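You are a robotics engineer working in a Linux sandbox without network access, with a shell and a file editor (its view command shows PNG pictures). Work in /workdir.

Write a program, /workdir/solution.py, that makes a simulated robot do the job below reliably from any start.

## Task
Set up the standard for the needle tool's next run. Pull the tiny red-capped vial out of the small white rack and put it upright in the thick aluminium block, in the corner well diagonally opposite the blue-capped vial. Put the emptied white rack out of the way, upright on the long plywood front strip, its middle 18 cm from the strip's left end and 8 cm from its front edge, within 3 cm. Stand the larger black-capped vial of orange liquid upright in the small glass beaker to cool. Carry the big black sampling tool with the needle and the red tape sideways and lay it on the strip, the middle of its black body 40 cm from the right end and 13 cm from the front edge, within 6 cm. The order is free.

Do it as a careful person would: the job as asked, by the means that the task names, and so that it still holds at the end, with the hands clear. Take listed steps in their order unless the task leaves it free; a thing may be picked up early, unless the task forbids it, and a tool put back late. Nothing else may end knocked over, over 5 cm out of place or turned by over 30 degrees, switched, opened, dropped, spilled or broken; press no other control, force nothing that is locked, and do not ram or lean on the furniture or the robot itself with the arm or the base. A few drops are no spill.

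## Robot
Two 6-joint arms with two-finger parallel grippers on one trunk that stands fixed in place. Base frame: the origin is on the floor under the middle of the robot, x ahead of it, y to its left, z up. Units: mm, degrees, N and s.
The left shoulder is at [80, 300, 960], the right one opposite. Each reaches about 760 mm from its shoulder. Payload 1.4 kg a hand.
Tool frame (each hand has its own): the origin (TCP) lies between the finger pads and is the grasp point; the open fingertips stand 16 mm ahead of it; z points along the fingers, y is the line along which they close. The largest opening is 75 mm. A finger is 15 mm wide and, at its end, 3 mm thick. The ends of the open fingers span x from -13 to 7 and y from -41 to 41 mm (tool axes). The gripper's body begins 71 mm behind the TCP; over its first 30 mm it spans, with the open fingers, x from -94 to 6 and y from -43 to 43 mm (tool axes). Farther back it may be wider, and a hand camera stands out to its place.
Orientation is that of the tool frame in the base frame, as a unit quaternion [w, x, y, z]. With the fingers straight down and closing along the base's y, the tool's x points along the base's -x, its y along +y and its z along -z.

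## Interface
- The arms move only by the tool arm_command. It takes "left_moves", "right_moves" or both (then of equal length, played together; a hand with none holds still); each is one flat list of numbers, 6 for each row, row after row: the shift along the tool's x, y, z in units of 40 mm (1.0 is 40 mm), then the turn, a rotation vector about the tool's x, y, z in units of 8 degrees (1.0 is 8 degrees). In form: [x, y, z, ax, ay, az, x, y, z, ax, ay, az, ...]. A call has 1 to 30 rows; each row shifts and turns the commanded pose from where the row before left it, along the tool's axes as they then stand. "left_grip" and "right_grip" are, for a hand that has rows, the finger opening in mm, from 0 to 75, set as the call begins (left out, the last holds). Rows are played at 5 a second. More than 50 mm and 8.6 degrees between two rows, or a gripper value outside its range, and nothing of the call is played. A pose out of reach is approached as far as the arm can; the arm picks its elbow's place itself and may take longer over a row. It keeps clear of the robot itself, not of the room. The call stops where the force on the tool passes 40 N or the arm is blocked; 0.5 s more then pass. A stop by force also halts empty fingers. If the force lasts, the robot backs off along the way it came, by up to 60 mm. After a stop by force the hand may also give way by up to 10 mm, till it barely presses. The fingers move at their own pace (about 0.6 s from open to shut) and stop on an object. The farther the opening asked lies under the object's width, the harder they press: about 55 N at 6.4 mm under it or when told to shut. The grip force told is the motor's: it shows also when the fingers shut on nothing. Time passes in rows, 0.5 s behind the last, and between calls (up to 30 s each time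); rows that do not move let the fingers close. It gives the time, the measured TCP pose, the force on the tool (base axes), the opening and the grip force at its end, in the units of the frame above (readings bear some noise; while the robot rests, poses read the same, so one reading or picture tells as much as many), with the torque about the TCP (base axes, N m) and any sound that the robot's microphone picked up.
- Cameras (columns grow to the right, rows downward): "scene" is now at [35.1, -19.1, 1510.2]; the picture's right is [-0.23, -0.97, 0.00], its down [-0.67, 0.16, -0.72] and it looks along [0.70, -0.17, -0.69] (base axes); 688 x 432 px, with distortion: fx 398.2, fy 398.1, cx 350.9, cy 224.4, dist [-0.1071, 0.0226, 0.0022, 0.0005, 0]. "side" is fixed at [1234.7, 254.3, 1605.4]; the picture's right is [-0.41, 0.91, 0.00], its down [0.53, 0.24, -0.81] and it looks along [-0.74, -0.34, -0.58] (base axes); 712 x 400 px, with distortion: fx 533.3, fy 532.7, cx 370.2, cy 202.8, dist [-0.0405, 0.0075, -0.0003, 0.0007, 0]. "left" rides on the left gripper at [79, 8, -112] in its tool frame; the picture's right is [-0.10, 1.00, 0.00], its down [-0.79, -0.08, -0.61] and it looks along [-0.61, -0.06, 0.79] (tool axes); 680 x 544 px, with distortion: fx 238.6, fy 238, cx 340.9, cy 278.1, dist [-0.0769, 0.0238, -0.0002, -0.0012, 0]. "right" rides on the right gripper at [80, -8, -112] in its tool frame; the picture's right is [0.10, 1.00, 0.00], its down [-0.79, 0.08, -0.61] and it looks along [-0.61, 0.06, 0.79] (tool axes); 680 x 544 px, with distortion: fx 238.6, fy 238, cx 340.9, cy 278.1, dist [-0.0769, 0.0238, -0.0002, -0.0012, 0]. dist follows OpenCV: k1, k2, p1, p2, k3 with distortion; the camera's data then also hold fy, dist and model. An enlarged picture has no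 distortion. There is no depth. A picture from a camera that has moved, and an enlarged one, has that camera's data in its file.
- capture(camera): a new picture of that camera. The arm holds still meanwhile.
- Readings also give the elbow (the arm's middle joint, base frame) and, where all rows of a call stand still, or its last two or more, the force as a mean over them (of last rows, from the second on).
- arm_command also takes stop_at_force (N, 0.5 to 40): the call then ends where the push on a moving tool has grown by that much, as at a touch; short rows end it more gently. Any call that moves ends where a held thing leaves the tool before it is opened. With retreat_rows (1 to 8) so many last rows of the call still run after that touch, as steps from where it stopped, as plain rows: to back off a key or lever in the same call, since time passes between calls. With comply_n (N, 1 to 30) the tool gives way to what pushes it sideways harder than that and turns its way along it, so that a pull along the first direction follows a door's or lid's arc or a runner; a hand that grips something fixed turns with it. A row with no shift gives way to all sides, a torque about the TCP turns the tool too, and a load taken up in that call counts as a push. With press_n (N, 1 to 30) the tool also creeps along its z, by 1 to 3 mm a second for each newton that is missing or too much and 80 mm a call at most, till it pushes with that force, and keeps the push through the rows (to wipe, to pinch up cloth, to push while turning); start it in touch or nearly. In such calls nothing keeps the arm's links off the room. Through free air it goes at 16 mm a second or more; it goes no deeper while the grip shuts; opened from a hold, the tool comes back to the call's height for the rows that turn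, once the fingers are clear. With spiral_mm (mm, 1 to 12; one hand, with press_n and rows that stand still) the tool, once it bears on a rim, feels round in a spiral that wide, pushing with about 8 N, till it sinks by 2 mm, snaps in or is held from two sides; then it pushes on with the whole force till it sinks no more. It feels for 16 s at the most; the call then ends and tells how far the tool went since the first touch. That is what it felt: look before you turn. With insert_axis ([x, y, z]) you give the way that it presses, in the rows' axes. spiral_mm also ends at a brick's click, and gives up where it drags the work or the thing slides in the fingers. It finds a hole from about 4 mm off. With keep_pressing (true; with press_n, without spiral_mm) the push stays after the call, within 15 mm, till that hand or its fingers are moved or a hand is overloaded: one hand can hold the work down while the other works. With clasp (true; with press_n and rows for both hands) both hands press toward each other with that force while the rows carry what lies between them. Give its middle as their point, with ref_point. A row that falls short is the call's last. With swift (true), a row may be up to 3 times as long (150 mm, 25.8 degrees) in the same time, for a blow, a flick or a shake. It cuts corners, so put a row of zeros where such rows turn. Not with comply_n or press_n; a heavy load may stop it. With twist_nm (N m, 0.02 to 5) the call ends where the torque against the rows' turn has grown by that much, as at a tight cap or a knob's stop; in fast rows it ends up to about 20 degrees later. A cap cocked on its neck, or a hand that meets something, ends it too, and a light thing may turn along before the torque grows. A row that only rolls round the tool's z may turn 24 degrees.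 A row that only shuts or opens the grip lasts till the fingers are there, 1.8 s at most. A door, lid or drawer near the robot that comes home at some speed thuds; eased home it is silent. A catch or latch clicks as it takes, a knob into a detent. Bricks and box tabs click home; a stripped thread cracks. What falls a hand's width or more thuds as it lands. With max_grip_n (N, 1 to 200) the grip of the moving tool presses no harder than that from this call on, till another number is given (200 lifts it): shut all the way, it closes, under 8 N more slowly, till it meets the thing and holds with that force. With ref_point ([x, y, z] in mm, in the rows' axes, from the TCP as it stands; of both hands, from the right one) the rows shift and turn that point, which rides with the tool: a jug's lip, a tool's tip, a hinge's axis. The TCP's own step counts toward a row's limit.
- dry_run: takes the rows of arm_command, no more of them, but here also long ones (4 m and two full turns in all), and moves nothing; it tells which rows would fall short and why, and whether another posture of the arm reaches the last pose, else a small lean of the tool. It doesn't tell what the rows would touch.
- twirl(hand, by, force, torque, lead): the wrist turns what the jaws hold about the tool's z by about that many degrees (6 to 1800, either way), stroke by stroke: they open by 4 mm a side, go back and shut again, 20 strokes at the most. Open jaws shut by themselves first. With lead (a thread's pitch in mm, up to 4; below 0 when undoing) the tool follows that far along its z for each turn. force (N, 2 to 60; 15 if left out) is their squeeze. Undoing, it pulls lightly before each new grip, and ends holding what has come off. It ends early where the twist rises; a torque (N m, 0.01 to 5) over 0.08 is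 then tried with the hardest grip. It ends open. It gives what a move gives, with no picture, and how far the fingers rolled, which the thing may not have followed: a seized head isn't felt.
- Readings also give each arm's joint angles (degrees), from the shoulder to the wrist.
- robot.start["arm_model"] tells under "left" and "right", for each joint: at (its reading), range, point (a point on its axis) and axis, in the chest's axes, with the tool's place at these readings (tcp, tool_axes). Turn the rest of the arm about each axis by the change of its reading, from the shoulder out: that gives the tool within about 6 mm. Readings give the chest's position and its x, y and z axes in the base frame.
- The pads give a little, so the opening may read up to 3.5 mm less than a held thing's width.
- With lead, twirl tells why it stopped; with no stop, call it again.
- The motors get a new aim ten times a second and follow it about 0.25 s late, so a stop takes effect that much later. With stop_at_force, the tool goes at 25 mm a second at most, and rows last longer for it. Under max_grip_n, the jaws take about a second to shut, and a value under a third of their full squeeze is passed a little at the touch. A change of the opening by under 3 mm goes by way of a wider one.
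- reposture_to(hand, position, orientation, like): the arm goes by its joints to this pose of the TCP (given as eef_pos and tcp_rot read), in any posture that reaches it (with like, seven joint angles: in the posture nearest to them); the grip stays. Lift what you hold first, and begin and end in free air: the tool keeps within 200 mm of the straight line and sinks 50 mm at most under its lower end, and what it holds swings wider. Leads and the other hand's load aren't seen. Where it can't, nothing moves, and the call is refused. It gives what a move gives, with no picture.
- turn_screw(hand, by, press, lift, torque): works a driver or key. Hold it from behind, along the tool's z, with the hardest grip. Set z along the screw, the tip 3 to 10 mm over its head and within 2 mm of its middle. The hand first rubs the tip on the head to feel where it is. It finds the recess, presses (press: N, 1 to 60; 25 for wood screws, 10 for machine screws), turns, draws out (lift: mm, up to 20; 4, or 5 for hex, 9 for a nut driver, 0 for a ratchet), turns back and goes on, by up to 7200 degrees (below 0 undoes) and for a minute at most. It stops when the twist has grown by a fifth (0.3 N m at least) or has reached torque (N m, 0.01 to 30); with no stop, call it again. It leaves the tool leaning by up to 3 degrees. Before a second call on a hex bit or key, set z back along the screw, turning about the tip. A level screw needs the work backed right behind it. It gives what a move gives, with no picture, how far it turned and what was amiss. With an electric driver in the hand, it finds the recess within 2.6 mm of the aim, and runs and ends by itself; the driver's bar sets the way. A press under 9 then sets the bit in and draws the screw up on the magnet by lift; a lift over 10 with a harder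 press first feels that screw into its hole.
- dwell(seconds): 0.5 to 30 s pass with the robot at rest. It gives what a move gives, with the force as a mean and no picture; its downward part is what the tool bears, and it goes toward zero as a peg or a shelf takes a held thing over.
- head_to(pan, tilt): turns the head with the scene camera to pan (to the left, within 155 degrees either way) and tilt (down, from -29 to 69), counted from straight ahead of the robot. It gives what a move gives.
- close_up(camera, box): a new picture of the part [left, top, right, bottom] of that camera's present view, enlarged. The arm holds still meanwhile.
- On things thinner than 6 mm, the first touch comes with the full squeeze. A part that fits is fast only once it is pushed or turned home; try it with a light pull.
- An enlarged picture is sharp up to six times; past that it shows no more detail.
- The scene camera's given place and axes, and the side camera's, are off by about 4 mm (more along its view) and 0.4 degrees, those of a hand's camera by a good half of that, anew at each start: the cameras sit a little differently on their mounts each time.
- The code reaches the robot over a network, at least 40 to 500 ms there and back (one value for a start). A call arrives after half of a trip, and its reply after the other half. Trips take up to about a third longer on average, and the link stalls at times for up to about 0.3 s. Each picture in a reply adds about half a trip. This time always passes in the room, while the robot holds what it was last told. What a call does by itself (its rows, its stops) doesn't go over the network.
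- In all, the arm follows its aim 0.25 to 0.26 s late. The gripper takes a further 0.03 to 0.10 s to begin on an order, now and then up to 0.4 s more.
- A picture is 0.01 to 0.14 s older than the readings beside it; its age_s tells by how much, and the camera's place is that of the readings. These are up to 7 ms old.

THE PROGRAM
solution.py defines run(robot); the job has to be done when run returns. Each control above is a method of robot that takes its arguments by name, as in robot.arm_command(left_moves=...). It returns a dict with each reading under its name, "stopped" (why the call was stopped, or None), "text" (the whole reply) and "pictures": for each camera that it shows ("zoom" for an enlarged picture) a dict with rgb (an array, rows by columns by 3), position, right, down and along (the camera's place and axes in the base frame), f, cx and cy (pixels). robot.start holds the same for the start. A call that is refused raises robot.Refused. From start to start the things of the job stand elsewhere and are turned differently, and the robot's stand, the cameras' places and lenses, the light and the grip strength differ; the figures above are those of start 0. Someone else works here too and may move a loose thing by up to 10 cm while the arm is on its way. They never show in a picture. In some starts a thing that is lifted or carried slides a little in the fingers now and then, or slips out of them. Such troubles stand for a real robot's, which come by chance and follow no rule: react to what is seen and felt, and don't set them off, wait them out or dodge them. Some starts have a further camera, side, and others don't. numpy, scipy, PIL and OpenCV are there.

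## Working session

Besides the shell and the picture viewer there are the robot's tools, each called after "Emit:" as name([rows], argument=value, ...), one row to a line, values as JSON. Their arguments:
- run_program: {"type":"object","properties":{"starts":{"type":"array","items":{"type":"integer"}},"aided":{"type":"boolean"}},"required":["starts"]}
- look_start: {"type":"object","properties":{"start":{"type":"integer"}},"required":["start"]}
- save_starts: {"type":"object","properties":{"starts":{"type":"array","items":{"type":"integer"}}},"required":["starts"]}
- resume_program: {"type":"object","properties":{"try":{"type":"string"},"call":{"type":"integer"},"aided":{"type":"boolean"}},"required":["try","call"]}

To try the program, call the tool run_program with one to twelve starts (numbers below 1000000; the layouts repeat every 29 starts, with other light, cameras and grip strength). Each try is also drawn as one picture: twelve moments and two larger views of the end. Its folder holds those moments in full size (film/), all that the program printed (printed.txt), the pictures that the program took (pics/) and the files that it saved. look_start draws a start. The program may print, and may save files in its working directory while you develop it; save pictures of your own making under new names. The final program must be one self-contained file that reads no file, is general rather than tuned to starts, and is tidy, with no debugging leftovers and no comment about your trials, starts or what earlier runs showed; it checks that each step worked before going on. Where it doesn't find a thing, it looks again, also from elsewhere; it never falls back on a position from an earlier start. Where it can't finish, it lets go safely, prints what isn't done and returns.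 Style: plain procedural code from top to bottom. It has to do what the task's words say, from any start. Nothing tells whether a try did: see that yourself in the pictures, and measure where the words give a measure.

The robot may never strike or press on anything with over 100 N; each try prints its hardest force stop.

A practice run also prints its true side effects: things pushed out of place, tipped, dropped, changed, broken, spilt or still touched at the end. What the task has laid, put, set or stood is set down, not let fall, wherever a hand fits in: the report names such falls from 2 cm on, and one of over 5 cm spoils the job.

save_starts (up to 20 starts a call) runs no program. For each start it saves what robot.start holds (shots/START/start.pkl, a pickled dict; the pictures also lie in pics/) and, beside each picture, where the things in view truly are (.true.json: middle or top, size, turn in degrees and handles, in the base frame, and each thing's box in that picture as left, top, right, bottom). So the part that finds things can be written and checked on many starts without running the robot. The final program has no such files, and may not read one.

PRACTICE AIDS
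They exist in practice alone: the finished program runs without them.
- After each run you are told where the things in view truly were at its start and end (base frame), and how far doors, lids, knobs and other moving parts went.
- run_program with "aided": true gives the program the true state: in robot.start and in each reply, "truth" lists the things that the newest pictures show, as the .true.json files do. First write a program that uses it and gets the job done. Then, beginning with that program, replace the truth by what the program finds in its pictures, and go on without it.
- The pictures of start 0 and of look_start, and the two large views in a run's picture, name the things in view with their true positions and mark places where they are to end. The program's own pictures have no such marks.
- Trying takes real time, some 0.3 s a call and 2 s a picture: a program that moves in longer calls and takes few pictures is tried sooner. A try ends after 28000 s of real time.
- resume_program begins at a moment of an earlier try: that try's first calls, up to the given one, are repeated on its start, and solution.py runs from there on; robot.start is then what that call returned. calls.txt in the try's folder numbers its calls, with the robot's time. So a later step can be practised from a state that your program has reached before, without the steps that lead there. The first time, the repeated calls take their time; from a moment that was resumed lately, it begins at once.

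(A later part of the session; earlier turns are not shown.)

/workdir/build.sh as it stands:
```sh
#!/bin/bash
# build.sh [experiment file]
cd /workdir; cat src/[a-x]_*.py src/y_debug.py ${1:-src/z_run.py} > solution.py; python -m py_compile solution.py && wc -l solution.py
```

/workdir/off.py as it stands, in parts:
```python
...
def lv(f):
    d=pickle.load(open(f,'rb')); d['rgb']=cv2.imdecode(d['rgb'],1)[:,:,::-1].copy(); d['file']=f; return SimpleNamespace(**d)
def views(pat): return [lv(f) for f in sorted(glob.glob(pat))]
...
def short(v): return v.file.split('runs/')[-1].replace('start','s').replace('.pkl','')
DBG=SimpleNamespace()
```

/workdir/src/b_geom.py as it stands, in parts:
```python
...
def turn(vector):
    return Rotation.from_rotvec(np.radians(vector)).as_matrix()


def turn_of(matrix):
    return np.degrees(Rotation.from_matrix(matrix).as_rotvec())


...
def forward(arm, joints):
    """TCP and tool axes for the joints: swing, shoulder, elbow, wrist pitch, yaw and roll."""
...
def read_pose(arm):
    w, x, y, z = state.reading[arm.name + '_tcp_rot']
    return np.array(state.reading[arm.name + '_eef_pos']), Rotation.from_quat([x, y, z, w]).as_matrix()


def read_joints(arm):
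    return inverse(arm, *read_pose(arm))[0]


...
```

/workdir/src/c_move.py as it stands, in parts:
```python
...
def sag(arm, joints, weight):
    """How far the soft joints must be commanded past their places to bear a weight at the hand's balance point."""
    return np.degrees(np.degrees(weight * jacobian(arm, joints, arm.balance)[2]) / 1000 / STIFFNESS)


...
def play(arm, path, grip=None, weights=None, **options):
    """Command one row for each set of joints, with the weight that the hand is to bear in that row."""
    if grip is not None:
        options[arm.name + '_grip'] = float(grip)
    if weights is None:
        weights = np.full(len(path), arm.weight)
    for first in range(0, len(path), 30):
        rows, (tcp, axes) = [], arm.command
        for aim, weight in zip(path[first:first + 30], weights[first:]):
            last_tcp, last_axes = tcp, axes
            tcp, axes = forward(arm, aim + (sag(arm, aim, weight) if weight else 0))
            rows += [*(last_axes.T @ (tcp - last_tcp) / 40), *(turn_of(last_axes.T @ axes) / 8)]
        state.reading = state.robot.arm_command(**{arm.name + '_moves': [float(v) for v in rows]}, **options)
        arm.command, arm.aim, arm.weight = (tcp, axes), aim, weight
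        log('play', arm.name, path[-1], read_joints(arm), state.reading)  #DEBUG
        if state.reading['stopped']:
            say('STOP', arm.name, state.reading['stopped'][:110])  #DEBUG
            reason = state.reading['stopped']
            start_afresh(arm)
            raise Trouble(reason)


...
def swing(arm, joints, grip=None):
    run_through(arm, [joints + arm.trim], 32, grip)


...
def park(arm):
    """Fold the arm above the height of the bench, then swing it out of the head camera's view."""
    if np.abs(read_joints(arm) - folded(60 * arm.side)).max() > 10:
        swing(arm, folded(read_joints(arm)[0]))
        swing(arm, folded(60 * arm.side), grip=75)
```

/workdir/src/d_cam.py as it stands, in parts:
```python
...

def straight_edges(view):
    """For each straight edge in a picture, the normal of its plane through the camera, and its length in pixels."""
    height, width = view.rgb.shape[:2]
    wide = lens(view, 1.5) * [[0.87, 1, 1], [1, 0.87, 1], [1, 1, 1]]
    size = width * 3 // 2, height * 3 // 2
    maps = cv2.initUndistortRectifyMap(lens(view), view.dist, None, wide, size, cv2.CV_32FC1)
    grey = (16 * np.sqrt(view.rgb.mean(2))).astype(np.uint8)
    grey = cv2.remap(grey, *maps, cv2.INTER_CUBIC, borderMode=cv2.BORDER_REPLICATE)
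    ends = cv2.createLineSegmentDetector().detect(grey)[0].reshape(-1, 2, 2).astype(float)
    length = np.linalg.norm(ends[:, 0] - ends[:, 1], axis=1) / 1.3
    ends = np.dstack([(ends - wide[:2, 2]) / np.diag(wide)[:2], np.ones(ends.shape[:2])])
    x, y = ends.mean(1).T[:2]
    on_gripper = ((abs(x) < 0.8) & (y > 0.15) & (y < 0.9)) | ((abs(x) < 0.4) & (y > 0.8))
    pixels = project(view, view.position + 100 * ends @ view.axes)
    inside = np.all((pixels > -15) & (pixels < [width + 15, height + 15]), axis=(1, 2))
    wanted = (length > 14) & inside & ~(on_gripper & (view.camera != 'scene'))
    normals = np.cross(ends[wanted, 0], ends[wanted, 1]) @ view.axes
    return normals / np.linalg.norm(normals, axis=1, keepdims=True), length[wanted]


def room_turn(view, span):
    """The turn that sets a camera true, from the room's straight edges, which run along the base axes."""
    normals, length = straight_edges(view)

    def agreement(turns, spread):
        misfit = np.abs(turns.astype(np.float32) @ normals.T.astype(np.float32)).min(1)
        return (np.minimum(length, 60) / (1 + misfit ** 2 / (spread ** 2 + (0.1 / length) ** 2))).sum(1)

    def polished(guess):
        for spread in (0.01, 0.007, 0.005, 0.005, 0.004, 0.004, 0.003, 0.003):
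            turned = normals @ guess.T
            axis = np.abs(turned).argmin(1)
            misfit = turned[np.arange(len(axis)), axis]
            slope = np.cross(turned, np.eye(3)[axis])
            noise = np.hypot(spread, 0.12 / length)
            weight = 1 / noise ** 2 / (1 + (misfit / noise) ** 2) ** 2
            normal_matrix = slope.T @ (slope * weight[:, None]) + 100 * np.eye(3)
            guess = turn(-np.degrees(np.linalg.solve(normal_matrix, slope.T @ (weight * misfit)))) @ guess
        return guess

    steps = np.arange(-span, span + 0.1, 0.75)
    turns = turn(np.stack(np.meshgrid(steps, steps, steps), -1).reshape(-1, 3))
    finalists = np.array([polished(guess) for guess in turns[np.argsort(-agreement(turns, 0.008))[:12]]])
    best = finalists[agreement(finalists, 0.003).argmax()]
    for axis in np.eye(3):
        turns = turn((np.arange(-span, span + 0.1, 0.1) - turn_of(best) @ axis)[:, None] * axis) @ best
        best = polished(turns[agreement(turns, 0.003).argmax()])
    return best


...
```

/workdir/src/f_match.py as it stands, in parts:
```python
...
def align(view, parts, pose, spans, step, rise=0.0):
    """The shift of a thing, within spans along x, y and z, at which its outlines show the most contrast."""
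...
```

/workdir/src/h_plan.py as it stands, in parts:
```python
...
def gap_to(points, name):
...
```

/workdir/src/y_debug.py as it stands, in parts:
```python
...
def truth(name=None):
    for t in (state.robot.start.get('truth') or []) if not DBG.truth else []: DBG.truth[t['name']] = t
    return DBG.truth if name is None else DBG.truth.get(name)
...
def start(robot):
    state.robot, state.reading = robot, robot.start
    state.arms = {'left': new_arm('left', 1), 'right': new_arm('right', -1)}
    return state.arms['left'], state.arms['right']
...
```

Emit:
run_program(starts=[0], aided=true)

```text
start 0: the program ran to its end; ended at 403 s after 61 calls; force stops 0; side effects: none; picture: runs/041_start0/film.png
truly, at the start (base frame, mm): red-capped standard vial middle [568.0, 242.0, 926.0], turned -90.0 degrees; front right well of the vial block top [623.0, 45.0, 926.0], turned -90.0 degrees; reaction vial middle [530.0, 170.0, 942.0], turned -90.0 degrees; small beaker middle [529.0, 107.0, 944.0], turned -44.0 degrees; white vial rack middle [604.0, 224.0, 915.0], turned -90.0 degrees; plywood front strip top [621.0, -135.0, 907.0], turned -90.0 degrees; needle sampling tool middle [659.0, -202.0, 948.0], turned 8.0 degrees; vial cap middle [568.0, 242.0, 942.0], turned -90.0 degrees; reaction vial cap middle [530.0, 170.0, 975.0], turned -90.0 degrees; syringe plunger middle [600.0, -159.0, 931.0], slid to 0.0 (shut 0.0, open 30.0); solvent vial middle [635.0, -148.0, 961.0], turned 8.0 degrees; solvent vial cap middle [634.0, -142.0, 961.0], turned 8.0 degrees; sample vial middle [677.0, 135.0, 942.0], turned -90.0 degrees; aluminum vial block middle [650.0, 90.0, 927.0], turned -90.0 degrees; vial cap middle [677.0, 135.0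, 958.0], turned -90.0 degrees; solvent vial middle [687.0, -141.0, 961.0], turned 8.0 degrees
truly, at the end (base frame, mm): red-capped standard vial middle [568.0, 242.0, 926.0], turned -90.0 degrees; front right well of the vial block top [623.0, 45.0, 926.0], turned -90.0 degrees; reaction vial middle [530.0, 170.0, 942.0], turned -90.0 degrees; small beaker middle [529.0, 107.0, 944.0], turned -44.0 degrees; white vial rack middle [604.0, 224.0, 915.0], turned -90.0 degrees; plywood front strip top [621.0, -135.0, 907.0], turned -90.0 degrees; needle sampling tool middle [659.0, -202.0, 948.0], turned 8.0 degrees; vial cap middle [568.0, 242.0, 942.0], turned -90.0 degrees; reaction vial cap middle [530.0, 170.0, 975.0], turned -90.0 degrees; syringe plunger middle [600.0, -159.0, 931.0], slid to 0.0 (shut 0.0, open 30.0); solvent vial middle [635.0, -148.0, 961.0], turned 8.0 degrees; solvent vial cap middle [634.0, -142.0, 961.0], turned 8.0 degrees; solvent vial middle [687.0, -141.0, 961.0], turned 8.0 degrees; vial cap middle [677.0, 135.0, 958.0], turned -90.0 degrees; sample vial middle [677.0, 135.0, 942.0], turned -90.0 degrees; solvent vial cap middle [686.0, -134.0, 961.0], turned 8.0 degrees
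truly, parts that move: syringe plunger slides from 0 (shut) to 30 (open) mm: 0 at the start, 0 to 0 on the way, 0 at the end
0.004 exact 9.6 turned [ 0.03 -0.6   8.6 ]
-0.006 exact -14.399999999999999 turned [  0.06  -0.09 -14.1 ]
0.002 exact 4.8 turned [-0.13 -0.02  4.93]
0.013 exact 15.599999999999998 turned [ 0.05 -0.04 15.06]
-0.012 exact -14.399999999999999 turned [ -0.07  -0.07 -14.15]
0.504 exact 22.40000000000002 moved [ 0.5 31.6  0.6]
0.2024 exact 13.43999999999992 moved [ 0.  12.7  1.1]
```

```bash
cd /workdir && python - <<'E'
p='src/c_move.py'; s=open(p).read()
old=s[s.index("            last_tcp, last_axes = tcp, axes\n"):s.index("        state.reading = state.robot.arm_command(")]
print(old)
new='''            next_tcp, next_axes = forward(arm, aim + (sag(arm, aim, weight) if weight else 0))
            # The robot rounds each row like this, which would add up to a drift if it were not followed here.
            shift, rotation = np.round((next_tcp - tcp) @ axes, 1), np.round(turn_of(axes.T @ next_axes), 2)
            tcp, axes = tcp + axes @ shift, axes @ turn(rotation)
            rows += [*(shift / 40), *(rotation / 8)]
'''
s=s.replace(old,new); open(p,'w').write(s)
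E
sed -n 20,48p src/c_move.py
cat > e12.py <<'E'
def run(robot):
    left, right = start(robot)
    for arm in (left, right):
        park(arm)
    arm = left
    goal = np.array([-20, 52, 37, 44, -20, 21.0]) + [25, -22, 0, 0, 0, 0]
    swing(arm, goal)
    for k in range(160):
        play(arm, goal + np.outer(np.linspace(1, 0, 12) * (-1) ** np.arange(12), TREMOR))
        if k % 20 == 0 or k == 159:
            print(k, (arm.command[0] - read_pose(arm)[0]), turn_of(arm.command[1] @ read_pose(arm)[1].T), goal - read_joints(arm))
E
./build.sh e12.py
```

```text
            last_tcp, last_axes = tcp, axes
            tcp, axes = forward(arm, aim + (sag(arm, aim, weight) if weight else 0))
            rows += [*(last_axes.T @ (tcp - last_tcp) / 40), *(turn_of(last_axes.T @ axes) / 8)]


def play(arm, path, grip=None, weights=None, **options):
    """Command one row for each set of joints, with the weight that the hand is to bear in that row."""
    if grip is not None:
        options[arm.name + '_grip'] = float(grip)
    if weights is None:
        weights = np.full(len(path), arm.weight)
    for first in range(0, len(path), 30):
        rows, (tcp, axes) = [], arm.command
        for aim, weight in zip(path[first:first + 30], weights[first:]):
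            next_tcp, next_axes = forward(arm, aim + (sag(arm, aim, weight) if weight else 0))
            # The robot rounds each row like this, which would add up to a drift if it were not followed here.
            shift, rotation = np.round((next_tcp - tcp) @ axes, 1), np.round(turn_of(axes.T @ next_axes), 2)
            tcp, axes = tcp + axes @ shift, axes @ turn(rotation)
            rows += [*(shift / 40), *(rotation / 8)]
        state.reading = state.robot.arm_command(**{arm.name + '_moves': [float(v) for v in rows]}, **options)
        arm.command, arm.aim, arm.weight = (tcp, axes), aim, weight
        log('play', arm.name, path[-1], read_joints(arm), state.reading)  #DEBUG
        if state.reading['stopped']:
            say('STOP', arm.name, state.reading['stopped'][:110])  #DEBUG
            reason = state.reading['stopped']
            start_afresh(arm)
            raise Trouble(reason)


def run_through(arm, waypoints, pace, grip=None, rest=0):
    """Move through joint waypoints at an even pace (mm a row), and rest for some rows at the end."""
    points = np.array([arm.aim, *waypoints])
    poses = [forward(arm, joints) for joints in points]
1381 solution.py
```

Emit:
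run_program(starts=[13], aided=true)

```text
start 13: the program ran to its end; ended at 503 s after 165 calls; force stops 0; side effects: none; picture: runs/042_start13/film.png
truly, at the start (base frame, mm): front right well of the vial block top [623.0, 45.0, 926.0], turned -90.0 degrees; reaction vial middle [530.0, 170.0, 942.0], turned -90.0 degrees; small beaker middle [522.0, 86.0, 944.0], turned -178.0 degrees; white vial rack middle [711.0, 211.0, 915.0], turned -90.0 degrees; plywood front strip top [621.0, -135.0, 907.0], turned -90.0 degrees; needle sampling tool middle [646.0, -307.0, 948.0], turned -4.0 degrees; reaction vial cap middle [530.0, 170.0, 975.0], turned -90.0 degrees; syringe plunger middle [597.0, -252.0, 931.0], slid to 0.0 (shut 0.0, open 30.0); solvent vial middle [634.0, -249.0, 961.0], turned -4.0 degrees; solvent vial cap middle [634.0, -243.0, 961.0], turned -4.0 degrees; solvent vial middle [687.0, -253.0, 961.0], turned -4.0 degrees; solvent vial cap middle [687.0, -247.0, 961.0], turned -4.0 degrees; sample vial middle [677.0, 135.0, 942.0], turned -90.0 degrees; aluminum vial block middle [650.0, 90.0, 927.0], turned -90.0 degrees; vial cap middle [677.0, 135.0, 958.0], turned -90.0 degrees
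truly, at the end (base frame, mm): front right well of the vial block top [623.0, 45.0, 926.0], turned -90.0 degrees; reaction vial middle [530.0, 170.0, 942.0], turned -90.0 degrees; small beaker middle [522.0, 86.0, 944.0], turned -178.0 degrees; white vial rack middle [711.0, 211.0, 915.0], turned -90.0 degrees; plywood front strip top [621.0, -135.0, 907.0], turned -90.0 degrees; needle sampling tool middle [646.0, -307.0, 948.0], turned -4.0 degrees; reaction vial cap middle [530.0, 170.0, 975.0], turned -90.0 degrees; vial cap middle [677.0, 135.0, 958.0], turned -90.0 degrees; sample vial middle [677.0, 135.0, 942.0], turned -90.0 degrees; aluminum vial block middle [650.0, 90.0, 927.0], turned -90.0 degrees; paper label middle [901.0, 255.0, 921.0], turned -90.0 degrees
truly, parts that move: syringe plunger slides from 0 (shut) to 30 (open) mm: 0 at the start, 0 to 0 on the way, 0 at the end
0 [ 0.4 -1.6  5.3] [ 0.1 -0.7 -0.1] [-0.2  0.3 -1.3  0.2  0.  -0. ]
20 [-0.2  0.   4.3] [-0.  -0.3 -0.2] [ 0.1  0.8 -2.2  1.2 -0.3  0.1]
40 [-1.2 -0.2  3.2] [ 0.1 -0.4 -0.1] [-0.  -0.3 -0.1 -0.  -0.1  0.1]
60 [-0.5  0.6  0.4] [ 0.  -0.1 -0. ] [ 0.1 -0.2  0.2 -0.1 -0.1  0.1]
80 [-0.  -0.1 -1.9] [-0.   0.1  0.1] [-0.  -0.5  1.3 -0.7  0.1 -0.1]
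100 [-0.1 -0.8  2.3] [ 0.1 -0.2  0. ] [-0.1  0.4 -1.1  0.6  0.2  0. ]
120 [-0.2 -0.9  0.2] [ 0.1  0.2 -0.1] [-0.1  0.4 -0.9  0.7  0.1  0.1]
140 [-1.9 -0.7  2. ] [ 0.1 -0.2  0. ] [-0.1 -0.8  0.9 -0.4  0.1  0. ]
159 [-0.8 -0.9  5.5] [ 0.1 -0.6  0. ] [-0.1  0.2 -1.2  0.5  0.2 -0. ]
```

```bash
cd /workdir && cat src/o_tool.py | sed -n 50,125p; cat > t37.py <<'E'
exec(open('off.py').read())
import re
from multiprocessing import Pool
def pairs():
    out=[]
    for d in sorted(glob.glob('runs/0[23][0-9]_start*')):
        if d<'runs/026': continue
        for f in sorted(glob.glob(d+'/v*_carr_right.pkl')):
            n=int(f.split('/v')[-1][:3]); z=glob.glob(d+'/v%03d_*rightZ.pkl'%(n+1))
            if z: out.append((f,z[0]))
    return out
def old(v,z):
    look=LOOKS['tool']; pose=v.things['tool']
    s=align(v,look.parts+TOOL_BODY,pose,(36,36,24),2)
    at,rise,sh0=fit(v,look.parts,pose+s*[1,1,0],-s[2],(1,1,1,1),(2,1.5))
    s2=align(z,look.parts,at,(5,5,5),1,rise)
    at,rise,sh=fit(z,look.parts,at+s2*[1,1,0],rise-s2[2],(1,1,1,1),(2,1.2,1,.7))
    return s,np.r_[pose[:2]-at[:2],rise],sh
def new(v,z,step):
    look=LOOKS['tool']; pose=v.things['tool']
    s=align(z,look.parts,pose,(36,36,24),step)
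    at,rise,sh=fit(z,look.parts,pose+s*[1,1,0],-s[2],(1,1,1,1),(2,1.2,1,.7))
    return s,np.r_[pose[:2]-at[:2],rise],sh
def job(p):
    v,z=lv(p[0]),lv(p[1])
    h=v.arms['right']['pose'][0][2]
    if h<TOOL_TOP+85: return None
    a=old(v,z); b=new(v,z,2); c=new(v,z,1.5)
    return '%-22s yaw %4.0f old %s %s %.2f | z2 %s %.2f | z1.5 %s %.2f'%(short(v)[:14],v.things['tool'][2],-a[0],a[1],a[2],b[1],b[2],c[1],c[2])
if __name__=='__main__':
    with Pool(6) as P:
        for r in P.map(job,pairs()):
            if r: print(r)
E
time python t37.py; nproc
```

```text
    move(arm, tcp + 1.5 * axes[:, 2], axes, 3)
    say('wall', length, (true_pose(arm)[0] - tcp) @ axes)  #DEBUG
    grasp(arm, 5.5, 200)
    tcp = true_pose(arm)[0]
    go(arm, tcp + length * way, axes, 5, (4, 4, 8), tries=2)
    pose[:2] += (true_pose(arm)[0] - tcp)[:2]
    say('drawn', true_pose(arm)[0] - tcp, float(opening(arm)))  #DEBUG
    release(arm, 22)
    back_off(arm)


def look_at_tool(arm):
    pose = state.things['tool']
    axes = hand_axes(45, wrapped(pose[2], 180))
    tcp = place([0, -63, TOOL_TOP + 100], pose) - (30 if tab_points_away(pose) else 80) * level_ahead(axes)
    unfold(arm, tcp)
    travel(arm, tcp, axes, grip=45)
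    sight(arm, 'tool', wide=True)


def heave(arm, pose, goal):
    """Take up the tool's weight, carry it slowly to its goal and lower it."""
    tcp, axes = true_pose(arm)
    arm.balance = (place(TOOL_BALANCE, pose) - tcp) @ axes
    turned = yawed(goal[2] - pose[2])
    end, end_axes = place((tcp - place([0, 0, 0], pose)) @ yawed(pose[2]), goal), turned @ axes
    rise = 48 * UP - 22 * level_ahead(axes) if tab_points_away(pose) else 54 * UP
    across = line(arm, (tcp + rise, axes), (end + turned @ rise, end_axes))
    path = [*(joints_for(arm, tcp + share * rise, axes) for share in (0, 0, 0, 0, 0.1, 0.3, 0.6, 1)),
            *np.array(across)[np.linspace(0, len(across) - 1, min(len(across), 16)).astype(int)],
            *(joints_for(arm, end + share * turned @ rise, end_axes) for share in (0.7, 0.4, 0.2, 0.1, 0, 0))]
    shares = np.r_[0.15, 0.3, 0.45, 0.6, 0.8, 0.95, np.ones(len(path) - 10), 0.9, 0.8, 0.6, 0.4]
    if 'mid' in FAULTS: FAULTS.remove('mid'); play(arm, np.array(path)[:-9] + arm.trim, weights=TOOL_WEIGHT * shares, stop_at_force=40); side('mid', tcp, 250); tell('tool'); path, shares = path[-9:], shares[-9:]  #DEBUG
    play(arm, np.array(path) + arm.trim, weights=TOOL_WEIGHT * shares, stop_at_force=40)
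    say('carried', true_pose(arm)[0] - end, err(arm), float(opening(arm)))  #DEBUG
    check_grip(arm)


def carry_tool(arm):
    pose, spare = state.things['tool'], np.array([5, 0, 0])
    look_at_tool(arm)
    for _ in range(2):
        if not tab_lean(arm, pose + spare):
            draw_tool_nearer(arm)
            look_at_tool(arm)
    goal = tool_goal()
    goal[0] -= next((less for less in range(0, 35, 5) if tab_lean(arm, pose + spare, goal + spare - [less, 0, 0])), 0)
    lean = tab_lean(arm, pose + spare, goal + spare)
    if not lean:
        raise Trouble('it is out of reach')
    tcp, axes = tab_hold(pose, lean)
    go(arm, *within_reach(arm, tcp + 45 * UP - 20 * level_ahead(axes), axes), 12, ROUGH)
    sight(arm, 'tool')
    tcp, axes = tab_hold(pose, lean)
    go(arm, tcp + 15 * UP, axes, 8, ROUGH)
    go(arm, tcp, axes, 5, FAIR)
    say('tab', lean, true_pose(arm)[0] - tcp)  #DEBUG
    grasp(arm, 25.7, 200)
    heave(arm, pose, goal)
    lay_down(arm)
    release(arm, 45)


def tool_laid_aside():
    find_tool()
    return distance(place(TOOL_MIDDLE, state.things['tool']), place(TOOL_MIDDLE, tool_goal())) < 42
026_s1/v073_ca         yaw  -13 old [-0. -6. -0.] [-1.6 -6.4  0.4] 0.86 | z2 [-1.6 -6.4  0.4] 0.86 | z1.5 [-1.6 -6.4  0.4] 0.86
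026_s2/v068_ca         yaw -170 old [-2. 10.  6.] [-2.4  9.3  5.3] 0.81 | z2 [-2.4  9.3  5.3] 0.81 | z1.5 [-2.4  9.3  5.3] 0.81
026_s2/v076_ca         yaw -170 old [-6. -2.  4.] [-2.1 -1.2  1.3] 0.77 | z2 [-2.1 -1.2  1.3] 0.77 | z1.5 [-2.1 -1.2  1.3] 0.77
026_s3/v070_ca         yaw   -2 old [-12.  -0. -12.] [-10.5   0.6 -12.6] 0.75 | z2 [-10.5   0.6 -12.6] 0.75 | z1.5 [-10.5   0.6 -12.6] 0.75
026_s3/v078_ca         yaw   -1 old [-2.  2. -0.] [-2.4  1.8 -1.2] 0.84 | z2 [-2.4  1.8 -1.2] 0.84 | z1.5 [-2.4  1.8 -1.2] 0.84
026_s4/v087_ca         yaw  -11 old [-6. 12.  8.] [-6.7 12.1  7.5] 0.72 | z2 [-6.7 12.1  7.5] 0.72 | z1.5 [-6.7 12.1  7.5] 0.72
026_s4/v095_ca         yaw  -11 old [-8.  2.  2.] [-6.9  1.3  1.3] 0.92 | z2 [-6.9  1.3  1.3] 0.92 | z1.5 [-6.9  1.3  1.3] 0.92
026_s8/v096_ca         yaw  -13 old [4. 2. 2.] [4.4 2.5 1.6] 0.88 | z2 [4.4 2.5 1.6] 0.88 | z1.5 [4.4 2.5 1.6] 0.88
027_s10/v070_c         yaw  -15 old [-2. -2. -0.] [-3.4 -1.4  0.9] 0.83 | z2 [-3.4 -1.4  0.9] 0.83 | z1.5 [-3.4 -1.4  0.9] 0.83
027_s11/v069_c         yaw  161 old [-4. -2.  4.] [-1.8 -3.6  2.3] 0.79 | z2 [-1.8 -3.6  2.3] 0.79 | z1.5 [-1.8 -3.6  2.3] 0.79
027_s11/v077_c         yaw  162 old [-2.  2.  2.] [-1.6  1.9  1.6] 0.80 | z2 [-1.6  1.9  1.6] 0.80 | z1.5 [-1.6  1.9  1.6] 0.80
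027_s12/v076_c         yaw  -10 old [-10.  -2.   2.] [-9.2 -2.9  1.6] 0.95 | z2 [-9.2 -2.9  1.6] 0.95 | z1.5 [-9.2 -2.9  1.6] 0.95
027_s13/v070_c         yaw   -4 old [ 4.  4. -4.] [ 4.9  4.9 -4.4] 0.87 | z2 [ 4.9  4.9 -4.4] 0.87 | z1.5 [ 4.9  4.9 -4.4] 0.87
027_s15/v068_c         yaw   19 old [-2.  4. -2.] [-4.   2.8 -0.9] 0.81 | z2 [-4.   2.8 -0.9] 0.81 | z1.5 [-4.   2.8 -0.9] 0.81
027_s15/v076_c         yaw   19 old [-0. -2.  2.] [-1.1 -2.4  0.8] 0.85 | z2 [-1.1 -2.4  0.8] 0.84 | z1.5 [-1.1 -2.4  0.8] 0.85
027_s16/v068_c         yaw  180 old [-0. -0.  6.] [ 2.4 -0.1  4.8] 0.80 | z2 [ 2.4 -0.1  4.8] 0.80 | z1.5 [ 2.4 -0.1  4.8] 0.80
027_s17/v073_c         yaw   -0 old [-10.   6.  -0.] [-9.3  6.9 -1. ] 0.86 | z2 [-9.3  6.9 -1. ] 0.86 | z1.5 [-9.3  6.9 -1. ] 0.86
027_s18/v068_c         yaw -179 old [4. 6. 2.] [4.3 5.4 1.5] 0.81 | z2 [4.3 5.4 1.5] 0.81 | z1.5 [4.3 5.4 1.5] 0.81
027_s19/v076_c         yaw    8 old [-14.  10. -12.] [-16.5   9.2 -11.7] 0.84 | z2 [-16.5   9.2 -11.7] 0.84 | z1.5 [-16.5   9.2 -11.7] 0.84
027_s19/v084_c         yaw    8 old [-2.  2. -0.] [-2.2  1.   0.1] 0.86 | z2 [-2.2  1.   0.1] 0.86 | z1.5 [-2.2  1.   0.1] 0.86
027_s21/v073_c         yaw  170 old [-6. -4.  4.] [-5.1 -4.4  2.3] 0.81 | z2 [-5.1 -4.4  2.3] 0.81 | z1.5 [-5.2 -4.4  2.3] 0.81
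027_s22/v068_c         yaw   10 old [-24.   4. -14.] [-24.7   3.5 -22.2] 0.77 | z2 [-24.7   3.5 -22.2] 0.77 | z1.5 [-24.7   3.5 -22.2] 0.77
027_s22/v072_c         yaw   10 old [-24.   4. -16.] [-23.8   3.7 -16.5] 0.73 | z2 [-23.8   3.7 -16.5] 0.73 | z1.5 [-23.8   3.7 -16.5] 0.73
027_s22/v080_c         yaw   10 old [ 2.  2. -0.] [-3.3 -0.2 -4.3] 0.88 | z2 [-3.3 -0.2 -4.3] 0.88 | z1.5 [-3.3 -0.2 -4.3] 0.88
027_s22/v084_c         yaw    9 old [-2. -0. -0.] [ 0.2  0.2 -1. ] 0.88 | z2 [ 0.2  0.2 -1. ] 0.88 | z1.5 [ 0.2  0.2 -1. ] 0.88
028_s20/v092_c         yaw  168 old [-8.  2. -2.] [-7.8  2.4 -3. ] 0.79 | z2 [-7.8  2.4 -3. ] 0.79 | z1.5 [-7.8  2.4 -3. ] 0.79
028_s20/v098_c         yaw  175 old [-2. -2.  2.] [ 0.1 -1.6  0.5] 0.82 | z2 [ 0.1 -1.6  0.5] 0.82 | z1.5 [ 0.1 -1.6  0.5] 0.82
028_s20/v100_c         yaw  175 old [-0. -0. -0.] [-0.1  0.4  0. ] 0.61 | z2 [-0.1  0.4  0. ] 0.61 | z1.5 [-0.1  0.4  0. ] 0.61
028_s20/v104_c         yaw  175 old [-0. -0. -0.] [-0.1 -0.2 -0.1] 0.82 | z2 [-0.1 -0.2 -0.1] 0.82 | z1.5 [-0.1 -0.2 -0.1] 0.82
028_s20/v106_c         yaw  175 old [-0. -0. -0.] [ 0.5 -0.3  0.1] 0.68 | z2 [ 0.6 -0.3  0.1] 0.65 | z1.5 [ 0.6 -0.3  0.1] 0.65
028_s20/v110_c         yaw  175 old [-2. -0.  2.] [-0.3  0.3  0.4] 0.82 | z2 [-0.3  0.3  0.4] 0.82 | z1.5 [-0.3  0.3  0.4] 0.82
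028_s20/v112_c         yaw  175 old [-0. -2. -0.] [-0.2 -0.6 -0.4] 0.57 | z2 [-0.2 -0.6 -0.4] 0.58 | z1.5 [-0.2 -0.6 -0.4] 0.58
028_s20/v116_c         yaw  175 old [-0.  2.  2.] [1.1 0.7 1.1] 0.81 | z2 [1.1 0.7 1.1] 0.82 | z1.5 [1.1 0.7 1.1] 0.81
028_s20/v118_c         yaw  175 old [-0. -0. -2.] [-1.2  0.1 -1.8] 0.65 | z2 [-1.2  0.1 -1.8] 0.65 | z1.5 [-1.2  0.1 -1.8] 0.65
028_s22/v088_c         yaw   10 old [-24.   4. -14.] [-22.    4.2 -15.3] 0.82 | z2 [-22.    4.2 -15.3] 0.82 | z1.5 [-22.    4.2 -15.3] 0.82
028_s22/v092_c         yaw    9 old [ 2. -0. -2.] [-0.8  0.1 -1.6] 0.87 | z2 [-0.7  0.1 -1.7] 0.87 | z1.5 [-0.8  0.1 -1.6] 0.87
028_s7/v086_ca         yaw -172 old [-6.  6.  4.] [-6.4  6.4  4. ] 0.82 | z2 [-6.4  6.4  4. ] 0.82 | z1.5 [-6.4  6.4  4. ] 0.81
028_s7/v092_ca         yaw -177 old [-10.  -4.   4.] [-5.4 -3.3  1.5] 0.81 | z2 [-5.4 -3.3  1.5] 0.81 | z1.5 [-5.4 -3.3  1.5] 0.81
028_s7/v098_ca         yaw -177 old [-12.  -2.   2.] [-8.2 -2.3 -0. ] 0.83 | z2 [-8.2 -2.3 -0. ] 0.83 | z1.5 [-8.2 -2.3 -0. ] 0.83
028_s7/v100_ca         yaw -178 old [32. -6.  6.] [42.3 -5.5  3.6] 0.45 | z2 [  9.  -12.6  13.8] 0.43 | z1.5 [  3.9 -12.6  14.8] 0.42
028_s7/v104_ca         yaw -177 old [-4. -0.  2.] [-2.6 -1.1  0.6] 0.81 | z2 [-2.6 -1.1  0.6] 0.81 | z1.5 [-2.6 -1.1  0.6] 0.81
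028_s7/v106_ca         yaw -178 old [34. -6.  4.] [43.7 -6.2  2.1] 0.44 | z2 [  3.4 -12.4  13.5] 0.44 | z1.5 [  3.5 -12.3  13.5] 0.44
028_s7/v110_ca         yaw -177 old [-8. -0.  4.] [-3.3 -0.6  1.3] 0.81 | z2 [-3.2 -0.6  1.3] 0.81 | z1.5 [-3.2 -0.6  1.3] 0.81
028_s7/v112_ca         yaw -178 old [ -0. -12.  14.] [ -1.  -12.4  14.1] 0.44 | z2 [ -1.1 -12.1  14.1] 0.44 | z1.5 [ 1.9  0.2 -1.3] 0.58
029_s20/v009_c         yaw  168 old [-6.  4. -2.] [-6.9  3.6 -1.7] 0.81 | z2 [-6.9  3.6 -1.7] 0.81 | z1.5 [-6.9  3.6 -1.7] 0.81
029_s7/v009_ca         yaw -172 old [-6.  6.  4.] [-6.3  5.7  4. ] 0.79 | z2 [-6.3  5.7  4. ] 0.79 | z1.5 [-6.3  5.7  4. ] 0.78
029_s7/v015_ca         yaw -176 old [-0. -0.  2.] [ 0.1 -0.6  1.3] 0.80 | z2 [ 0.1 -0.6  1.3] 0.80 | z1.5 [-4.6 -1.6  3.5] 0.53
030_s23/v051_c         yaw  177 old [-26.   4.  -4.] [-25.5   4.3  -4.3] 0.82 | z2 [-25.5   4.3  -4.3] 0.82 | z1.5 [-25.5   4.3  -4.3] 0.82
030_s24/v046_c         yaw -177 old [-14.   2.  -4.] [-13.6   1.4  -4.5] 0.81 | z2 [-13.6   1.4  -4.5] 0.81 | z1.5 [-13.6   1.4  -4.5] 0.81
030_s25/v047_c         yaw  161 old [-6.  4. -0.] [-6.1  4.  -0.8] 0.81 | z2 [-6.1  4.  -0.8] 0.81 | z1.5 [-6.1  4.  -0.8] 0.81
030_s26/v049_c         yaw -160 old [  4. -10.   6.] [ 5.3 -8.9  4.3] 0.81 | z2 [ 5.3 -8.9  4.3] 0.80 | z1.5 [ 5.3 -8.9  4.3] 0.81
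030_s27/v051_c         yaw -182 old [-4.  4. -6.] [-4.5  4.8 -5.6] 0.77 | z2 [-4.5  4.8 -5.6] 0.77 | z1.5 [-4.5  4.8 -5.6] 0.77
030_s28/v056_c         yaw    1 old [-2.  4.  4.] [-1.8  4.6  2.5] 0.87 | z2 [-1.8  4.6  2.5] 0.87 | z1.5 [-1.8  4.6  2.5] 0.87
030_s29/v046_c         yaw    9 old [-10.  -2.  -0.] [-8.6 -2.3 -1.2] 0.88 | z2 [-8.6 -2.3 -1.2] 0.88 | z1.5 [-8.6 -2.3 -1.2] 0.88
030_s29/v050_c         yaw    8 old [-0. -0. -0.] [-1.5  0.5  0.4] 0.89 | z2 [-1.5  0.5  0.4] 0.90 | z1.5 [-1.5  0.5  0.4] 0.90
030_s34/v046_c         yaw   -2 old [-14.   2.  -2.] [-11.8   2.5  -3.3] 0.82 | z2 [-11.8   2.5  -3.3] 0.82 | z1.5 [  4.6  -0.1 -15.4] 0.35
030_s36/v046_c         yaw -172 old [-2. 12.  6.] [-2.3 12.1  5.3] 0.79 | z2 [-2.3 12.1  5.3] 0.79 | z1.5 [-2.3 12.1  5.3] 0.79
030_s36/v052_c         yaw -171 old [-0. -2. -0.] [-0.  -1.6 -0.8] 0.81 | z2 [-0.  -1.6 -0.8] 0.81 | z1.5 [-0.  -1.6 -0.8] 0.81
030_s43/v052_c         yaw  -11 old [ -0. -12.   6.] [  0.5 -12.3   4.7] 0.79 | z2 [  0.5 -12.3   4.7] 0.79 | z1.5 [  0.5 -12.3   4.7] 0.79
030_s43/v056_c         yaw  -12 old [-4. -2. -0.] [-3.5 -1.8 -0.2] 0.86 | z2 [-3.5 -1.8 -0.2] 0.86 | z1.5 [-3.5 -1.8 -0.2] 0.86
030_s45/v046_c         yaw  180 old [4. 4. 4.] [4.6 3.1 2.7] 0.79 | z2 [4.6 3.1 2.7] 0.79 | z1.5 [4.6 3.1 2.7] 0.79
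030_s49/v046_c         yaw  168 old [6. 4. 2.] [7.3 2.8 1. ] 0.81 | z2 [7.3 2.8 1. ] 0.81 | z1.5 [7.3 2.8 1. ] 0.81
032_s102/v044_         yaw   19 old [-0. -2.  2.] [ 1.3 -1.8  1.3] 0.84 | z2 [ 1.3 -1.8  1.3] 0.84 | z1.5 [ 1.2 -1.8  1.3] 0.85
032_s102/v048_         yaw   18 old [-0. -0. -0.] [-2.4 -1.5  0.1] 0.84 | z2 [-2.4 -1.5  0.1] 0.84 | z1.5 [-2.4 -1.5  0.1] 0.84
032_s104/v046_         yaw   -1 old [-2.  2. -0.] [ 0.4  2.4 -1.8] 0.84 | z2 [ 0.4  2.4 -1.8] 0.84 | z1.5 [ 0.3  2.4 -1.8] 0.84
032_s108/v044_         yaw  170 old [-6.  2. -0.] [-6.5  2.  -0.3] 0.81 | z2 [-6.5  2.  -0.3] 0.81 | z1.5 [-6.5  2.  -0.3] 0.81
034_s115/v049_         yaw    0 old [-4. -0.  2.] [-4.5  0.1  1.9] 0.86 | z2 [-4.5  0.1  1.9] 0.86 | z1.5 [-4.5  0.1  1.9] 0.86
034_s123/v044_         yaw -172 old [2. 4. 6.] [1.9 3.7 5.3] 0.79 | z2 [1.9 3.7 5.3] 0.79 | z1.5 [1.9 3.7 5.3] 0.79
039_s10/v044_c         yaw  -15 old [-6. -0.  2.] [-3.3 -1.3  0. ] 0.92 | z2 [-3.3 -1.3  0. ] 0.92 | z1.5 [-3.3 -1.3  0. ] 0.92
039_s104/v044_         yaw   -1 old [-0.  2. -0.] [ 0.6  2.7 -0.8] 0.84 | z2 [ 0.6  2.7 -0.8] 0.84 | z1.5 [ 0.6  2.7 -0.8] 0.84
039_s104/v050_         yaw   -1 old [-4. -2.  4.] [-0.6 -2.6  1.6] 0.82 | z2 [-0.6 -2.6  1.6] 0.84 | z1.5 [-0.6 -2.6  1.6] 0.84
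039_s115/v044_         yaw    0 old [-8. -0.  4.] [-5.2  0.4  1.5] 0.86 | z2 [-5.2  0.4  1.5] 0.86 | z1.5 [-5.2  0.4  1.5] 0.86
039_s12/v049_c         yaw  -10 old [-10.  -2.   2.] [-9.3 -2.6  1. ] 0.91 | z2 [-9.3 -2.6  1. ] 0.91 | z1.5 [-9.3 -2.6  1. ] 0.91
039_s13/v101_c         yaw   -4 old [ 22. -20. -18.] [ 19.4 -19.3 -17.6] 0.32 | z2 [  5.1 -36.2  -8.6] 0.25 | z1.5 [ 10.2  -7.1 -10.9] 0.29
039_s13/v105_c         yaw   -4 old [ -6. -10.  -0.] [-4.3 -9.7 -2.3] 0.30 | z2 [-4.4 -9.6 -2.2] 0.29 | z1.5 [ 15.9 -11.2 -13.1] 0.35
039_s13/v109_c         yaw   -4 old [ 24. -12. -18.] [ 24.8 -11.5 -18.2] 0.32 | z2 [-13.4   0.6   0.6] 0.31 | z1.5 [-2.9 -6.9 -4.2] 0.41
039_s13/v113_c         yaw   -4 old [ 10.  -8. -12.] [ 11.8  -8.6 -13.2] 0.31 | z2 [ 20.5 -11.4 -16.8] 0.33 | z1.5 [ 11.9  -8.5 -13.3] 0.29
039_s13/v117_c         yaw   -4 old [ -6. -10.  -0.] [ -6.1 -11.3  -1.2] 0.21 | z2 [ 20.6 -11.  -15.1] 0.34 | z1.5 [ 20.6 -11.  -15.1] 0.34
039_s19/v044_c         yaw    8 old [-16.  10. -10.] [-15.2   9.8 -10.8] 0.87 | z2 [-15.2   9.8 -10.8] 0.87 | z1.5 [-15.2   9.8 -10.8] 0.87
039_s19/v048_c         yaw    8 old [-0.  2. -0.] [-0.8  1.2  0.1] 0.88 | z2 [-0.8  1.2  0.1] 0.88 | z1.5 [-0.8  1.2  0.1] 0.88
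039_s23/v044_c         yaw  177 old [-24.   4.  -4.] [-25.1   3.7  -4. ] 0.81 | z2 [-25.1   3.7  -4. ] 0.81 | z1.5 [-25.1   3.7  -4. ] 0.81
039_s25/v044_c         yaw  161 old [-8.  4. -0.] [-6.6  4.  -1.5] 0.80 | z2 [-6.6  4.  -1.5] 0.80 | z1.5 [-6.6  4.  -1.5] 0.80
039_s26/v046_c         yaw -160 old [ 4. -8.  6.] [ 6.3 -8.2  4.1] 0.79 | z2 [ 6.3 -8.2  4.1] 0.79 | z1.5 [ 6.3 -8.2  4.1] 0.79
039_s34/v044_c         yaw   -2 old [-16.   2.  -0.] [-11.5   2.5  -2.6] 0.82 | z2 [-11.5   2.5  -2.6] 0.83 | z1.5 [-11.5   2.5  -2.6] 0.83
039_s43/v046_c         yaw  -11 old [  2. -14.   4.] [  0.4 -13.9   4. ] 0.76 | z2 [  0.4 -13.9   4. ] 0.77 | z1.5 [  0.4 -13.9   4. ] 0.76
039_s43/v050_c         yaw  -12 old [-4. -0.  2.] [-3.4  0.1  0.3] 0.84 | z2 [-3.4  0.1  0.3] 0.84 | z1.5 [-3.4  0.1  0.3] 0.84
2
real	3m34.962s
user	6m12.431s
sys	0m30.212s
```

```bash
cd /workdir && cat > t38.py <<'E'
exec(open('off.py').read())
for v in views('runs/027_start13/v*_right.pkl')+views('runs/039_start13/v*_right.pkl')[:3]:
    print(short(v),v.arms['right']['skew'],v.position,v.axes[2]*100, v.things['tool'])
look=LOOKS['tool']
for f in ('runs/039_start13/v102_carr_rightZ.pkl','runs/039_start13/v106_carr_rightZ.pkl'):
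    z=lv(f); pose=z.things['tool']
    for dy in (-6,-4,-2,0,2,4,6):
        p=pose+[0,0,dy]
        s=align(z,look.parts,p,(20,20,14),2)
        at,rise,sh=fit(z,look.parts,p+s*[1,1,0],-s[2],(1,1,1,1),(2,1.2,1,.7))
        print(dy,pose-at,rise,sh)
E
python t38.py; grep -n "def hand_look" -A16 src/d_cam.py
```

```text
027_s13/v070_carr_right [-0.1 -0.4 -0.4 -0.8 -2.6 -2.3] [ 530.9 -329.9 1062.9] [99.9 -3.4  2.7] [ 672.4 -256.2   -4. ]
027_s13/v072_carr_right [-0.1 -0.4 -0.4 -0.7 -2.4 -2.4] [ 571.7 -323.5 1009.4] [99.5 -1.3  9.7] [ 672.4 -256.2   -4.1]
027_s13/v074_tpre_right [-0.1 -0.4 -0.4 -0.7 -2.4 -2.4] [ 592.8 -326.1  961.5] [99.6 -1.3  9.2] [ 672.4 -256.2   -4.1]
039_s13/v101_carr_right [ 0.5 -0.5 -0.5 -0.8 -0.2 -4.5] [ 504.7 -327.4 1079.4] [99.6  3.2 -8.1] [ 672.3 -256.1   -4. ]
039_s13/v105_carr_right [ 0.5 -0.5 -0.5 -0.9 -0.2 -4.7] [ 502.1 -320.9 1072.3] [ 99.4  -2.3 -10.4] [ 672.3 -256.2   -4. ]
039_s13/v109_carr_right [ 0.5 -0.5 -0.5 -0.9 -0.2 -4.7] [ 501.6 -319.9 1071.8] [ 99.5  -2.4 -10.1] [ 672.3 -256.2   -4. ]
-6 [19.  -3.3  6.5] -13.331124003661172 0.32575757575757575
-4 [-3.1 -4.7  4.2] -3.759945390097487 0.3181818181818182
-2 [ 5.6 -6.3  1.6] -8.567244086243312 0.3961038961038961
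0 [12.6 -7.4 -0.3] -12.279198938044255 0.3116883116883117
2 [ 8.2 -9.4 -3.7] -4.1891252578349665 0.9675324675324676
4 [ 8.2 -9.4 -3.7] -4.185916320099932 0.9675324675324676
6 [-18.8  -3.4  -5.9] -1.344737408778525 0.19480519480519481
-6 [ 2.2 -9.8  6.3] -4.526646119060771 0.18831168831168832
-4 [  7.1 -11.3   2.3] -9.455824543227484 0.3116883116883117
-2 [-19.4   0.1   2.1] 6.002836905694767 0.33116883116883117
0 [-4.4 -9.6 -0.3] -2.247654001291491 0.2857142857142857
2 [ 8.4 -9.4 -3.7] -4.823537200226562 0.948051948051948
4 [ 8.4 -9.4 -3.7] -4.825176251652008 0.948051948051948
6 [  7.5 -10.   -5.9] -1.5949361478330262 0.33116883116883117
104:def hand_look(arm):
105-    """Take a picture with the hand camera, and learn the joints' skew from it."""
106-    picture = take(arm.name)
107-    error = turn_of(room_turn(hand_view(arm, picture), 3 if arm.skew.any() else 9))
108-    wanted = turn(error) @ true_pose(arm)[1]
109-    joints = read_joints(arm)
110-    for _ in range(2):
111-        lever = jacobian(arm, joints + arm.skew)[3:] * SKEW_SPREAD
112-        arm.skew = arm.skew + SKEW_SPREAD * (np.linalg.pinv(lever) @ turn_of(wanted @ true_pose(arm)[1].T))
113-    say('look', arm.name, error, arm.skew, level=2)  #DEBUG
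114-    return keep(hand_view(arm, picture))  #DEBUG
115-    return hand_view(arm, picture)
116-
117-
118-def head_look(target):
119-    """Turn the head toward a point and take a picture."""
120-    way = np.asarray(target, float) - [0, 0, 1500]
```

```bash
cd /workdir && cat > t39.py <<'E'
exec(open('off.py').read())
from multiprocessing import Pool
import re
src=open('src/d_cam.py').read()
fn=src[src.index('def straight_edges'):src.index('def room_turn')]
fn=fn.replace("    normals = np.cross(ends[wanted, 0]","""    if MARGIN is not None and 'tool' in state.things:
        ways = ends.mean(1) @ view.axes
        ways /= np.linalg.norm(ways, axis=1, keepdims=True)
        wanted &= np.min([gap_to(view.position + far * ways, 'tool') for far in range(60, 600, 20)], 0) > MARGIN
    DBG.n = wanted.sum()
    normals = np.cross(ends[wanted, 0]""")
exec(fn)
def job(f):
    global MARGIN
    v=lv(f); state.things=v.things
    n=int(f.split('/v')[-1][:3]); z=glob.glob(f.split('/v')[0]+'/v%03d_*rightZ.pkl'%(n+1))
    if not z: return
    z=lv(z[0]); pose=v.things['tool']; look=LOOKS['tool']
    out=[]
    for MARGIN in (None,0,12):
        e=turn_of(room_turn(v,9)); out.append('%s %3d'%(e,DBG.n))
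    ty=v.truth.get('needle sampling tool',{}).get('yaw',np.nan)
    return '%-18s h %4.0f yaw %6.1f true %4.0f  '%(short(v)[:16],v.position[2],pose[2],ty)+' | '.join(s.ljust(22) for s in out)
if __name__=='__main__':
    fs=[f for d in sorted(glob.glob('runs/0[23][0-9]_start*')) if d>'runs/026' and not d.startswith('runs/028') for f in sorted(glob.glob(d+'/v*_carr_right.pkl'))]
    with Pool(2) as P:
        for r in P.map(job,fs):
            if r: print(r)
E
time python t39.py > /tmp/o.txt; wc -l /tmp/o.txt; python - <<'E'
import re,numpy as np
R=[]
for l in open('/tmp/o.txt'):
    e=np.array([x.split() for x in re.findall(r'\[(.*?)\]',l)],float); R.append(e)
    if np.abs(e).max()>0.7: print(l.rstrip())
R=np.array(R); print(np.median(abs(R),0)); print(np.quantile(abs(R),0.9,0))
E
```

```text
133 /tmp/o.txt
026_s3/v070_carr   h 1068 yaw   -1.5 true   -2  [-0.  0. -0.] 439      | [ 0.4  0.4 -1.4] 369   | [ 0.4  0.4 -1.4] 347
026_s3/v080_carr   h 1011 yaw   -1.5 true   -2  [0. 0. 0.] 445         | [-0.1  0.  -1.3] 309   | [-0.1  0.  -1.3] 274
026_s9/v073_carr   h 1010 yaw   -4.4 true   -4  [ 0.  -0.4  3.9] 424   | [ 0.1  0.1 -0.2] 313   | [ 0.1  0.1 -0.2] 270
030_s34/v046_car   h 1073 yaw   -1.9 true   -2  [-0. -0.  0.] 390      | [ 0.2  0.3 -1.3] 301   | [ 0.2  0.3 -1.3] 267
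030_s34/v048_car   h 1039 yaw   -0.3 true   -2  [0. 0. 0.] 421         | [ 0.1  0.1 -1.4] 285   | [ 0.   0.1 -1.3] 263
039_s13/v101_car   h 1079 yaw   -4.0 true   -4  [ 0. -0. -0.] 449      | [-0.   0.  -4.1] 334   | [-0.   0.  -4.1] 319
039_s13/v105_car   h 1072 yaw   -4.0 true   -4  [ 0.  0. -0.] 420      | [ 0.  -0.1 -3.2] 307   | [ 0.  -0.1 -3.3] 284
039_s13/v109_car   h 1072 yaw   -4.0 true   -4  [ 0. -0. -0.] 425      | [-0.   0.1 -3.8] 310   | [-0.   0.1 -3.8] 284
039_s13/v113_car   h 1072 yaw   -4.0 true   -4  [-0. -0. -0.] 422      | [-0.1  0.2 -4.1] 315   | [-0.1  0.2 -4.1] 291
039_s13/v117_car   h 1071 yaw   -4.0 true   -4  [ 0.  0. -0.] 417      | [-0.   0.  -3.8] 304   | [-0.   0.  -3.8] 281
039_s34/v044_car   h 1073 yaw   -1.8 true   -2  [-0.  0. -0.] 391      | [ 0.2  0.2 -1. ] 311   | [ 0.2  0.2 -1.1] 276
039_s34/v046_car   h 1040 yaw   -0.4 true   -2  [-0.  0. -0.] 430      | [ 0.  -0.1 -1.7] 304   | [ 0.  -0.1 -1.7] 279
039_s9/v047_carr   h 1009 yaw   -4.5 true   -4  [0.1 0.2 3.5] 448      | [ 0.1  0.1 -0.1] 329   | [ 0.1  0.1 -0.2] 287
[[0. 0. 0.]
 [0. 0. 0.]
 [0. 0. 0.]]
[[0.   0.   0.  ]
 [0.   0.1  0.38]
 [0.1  0.1  0.4 ]]
real	0m59.679s
user	1m32.376s
sys	0m20.953s
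```

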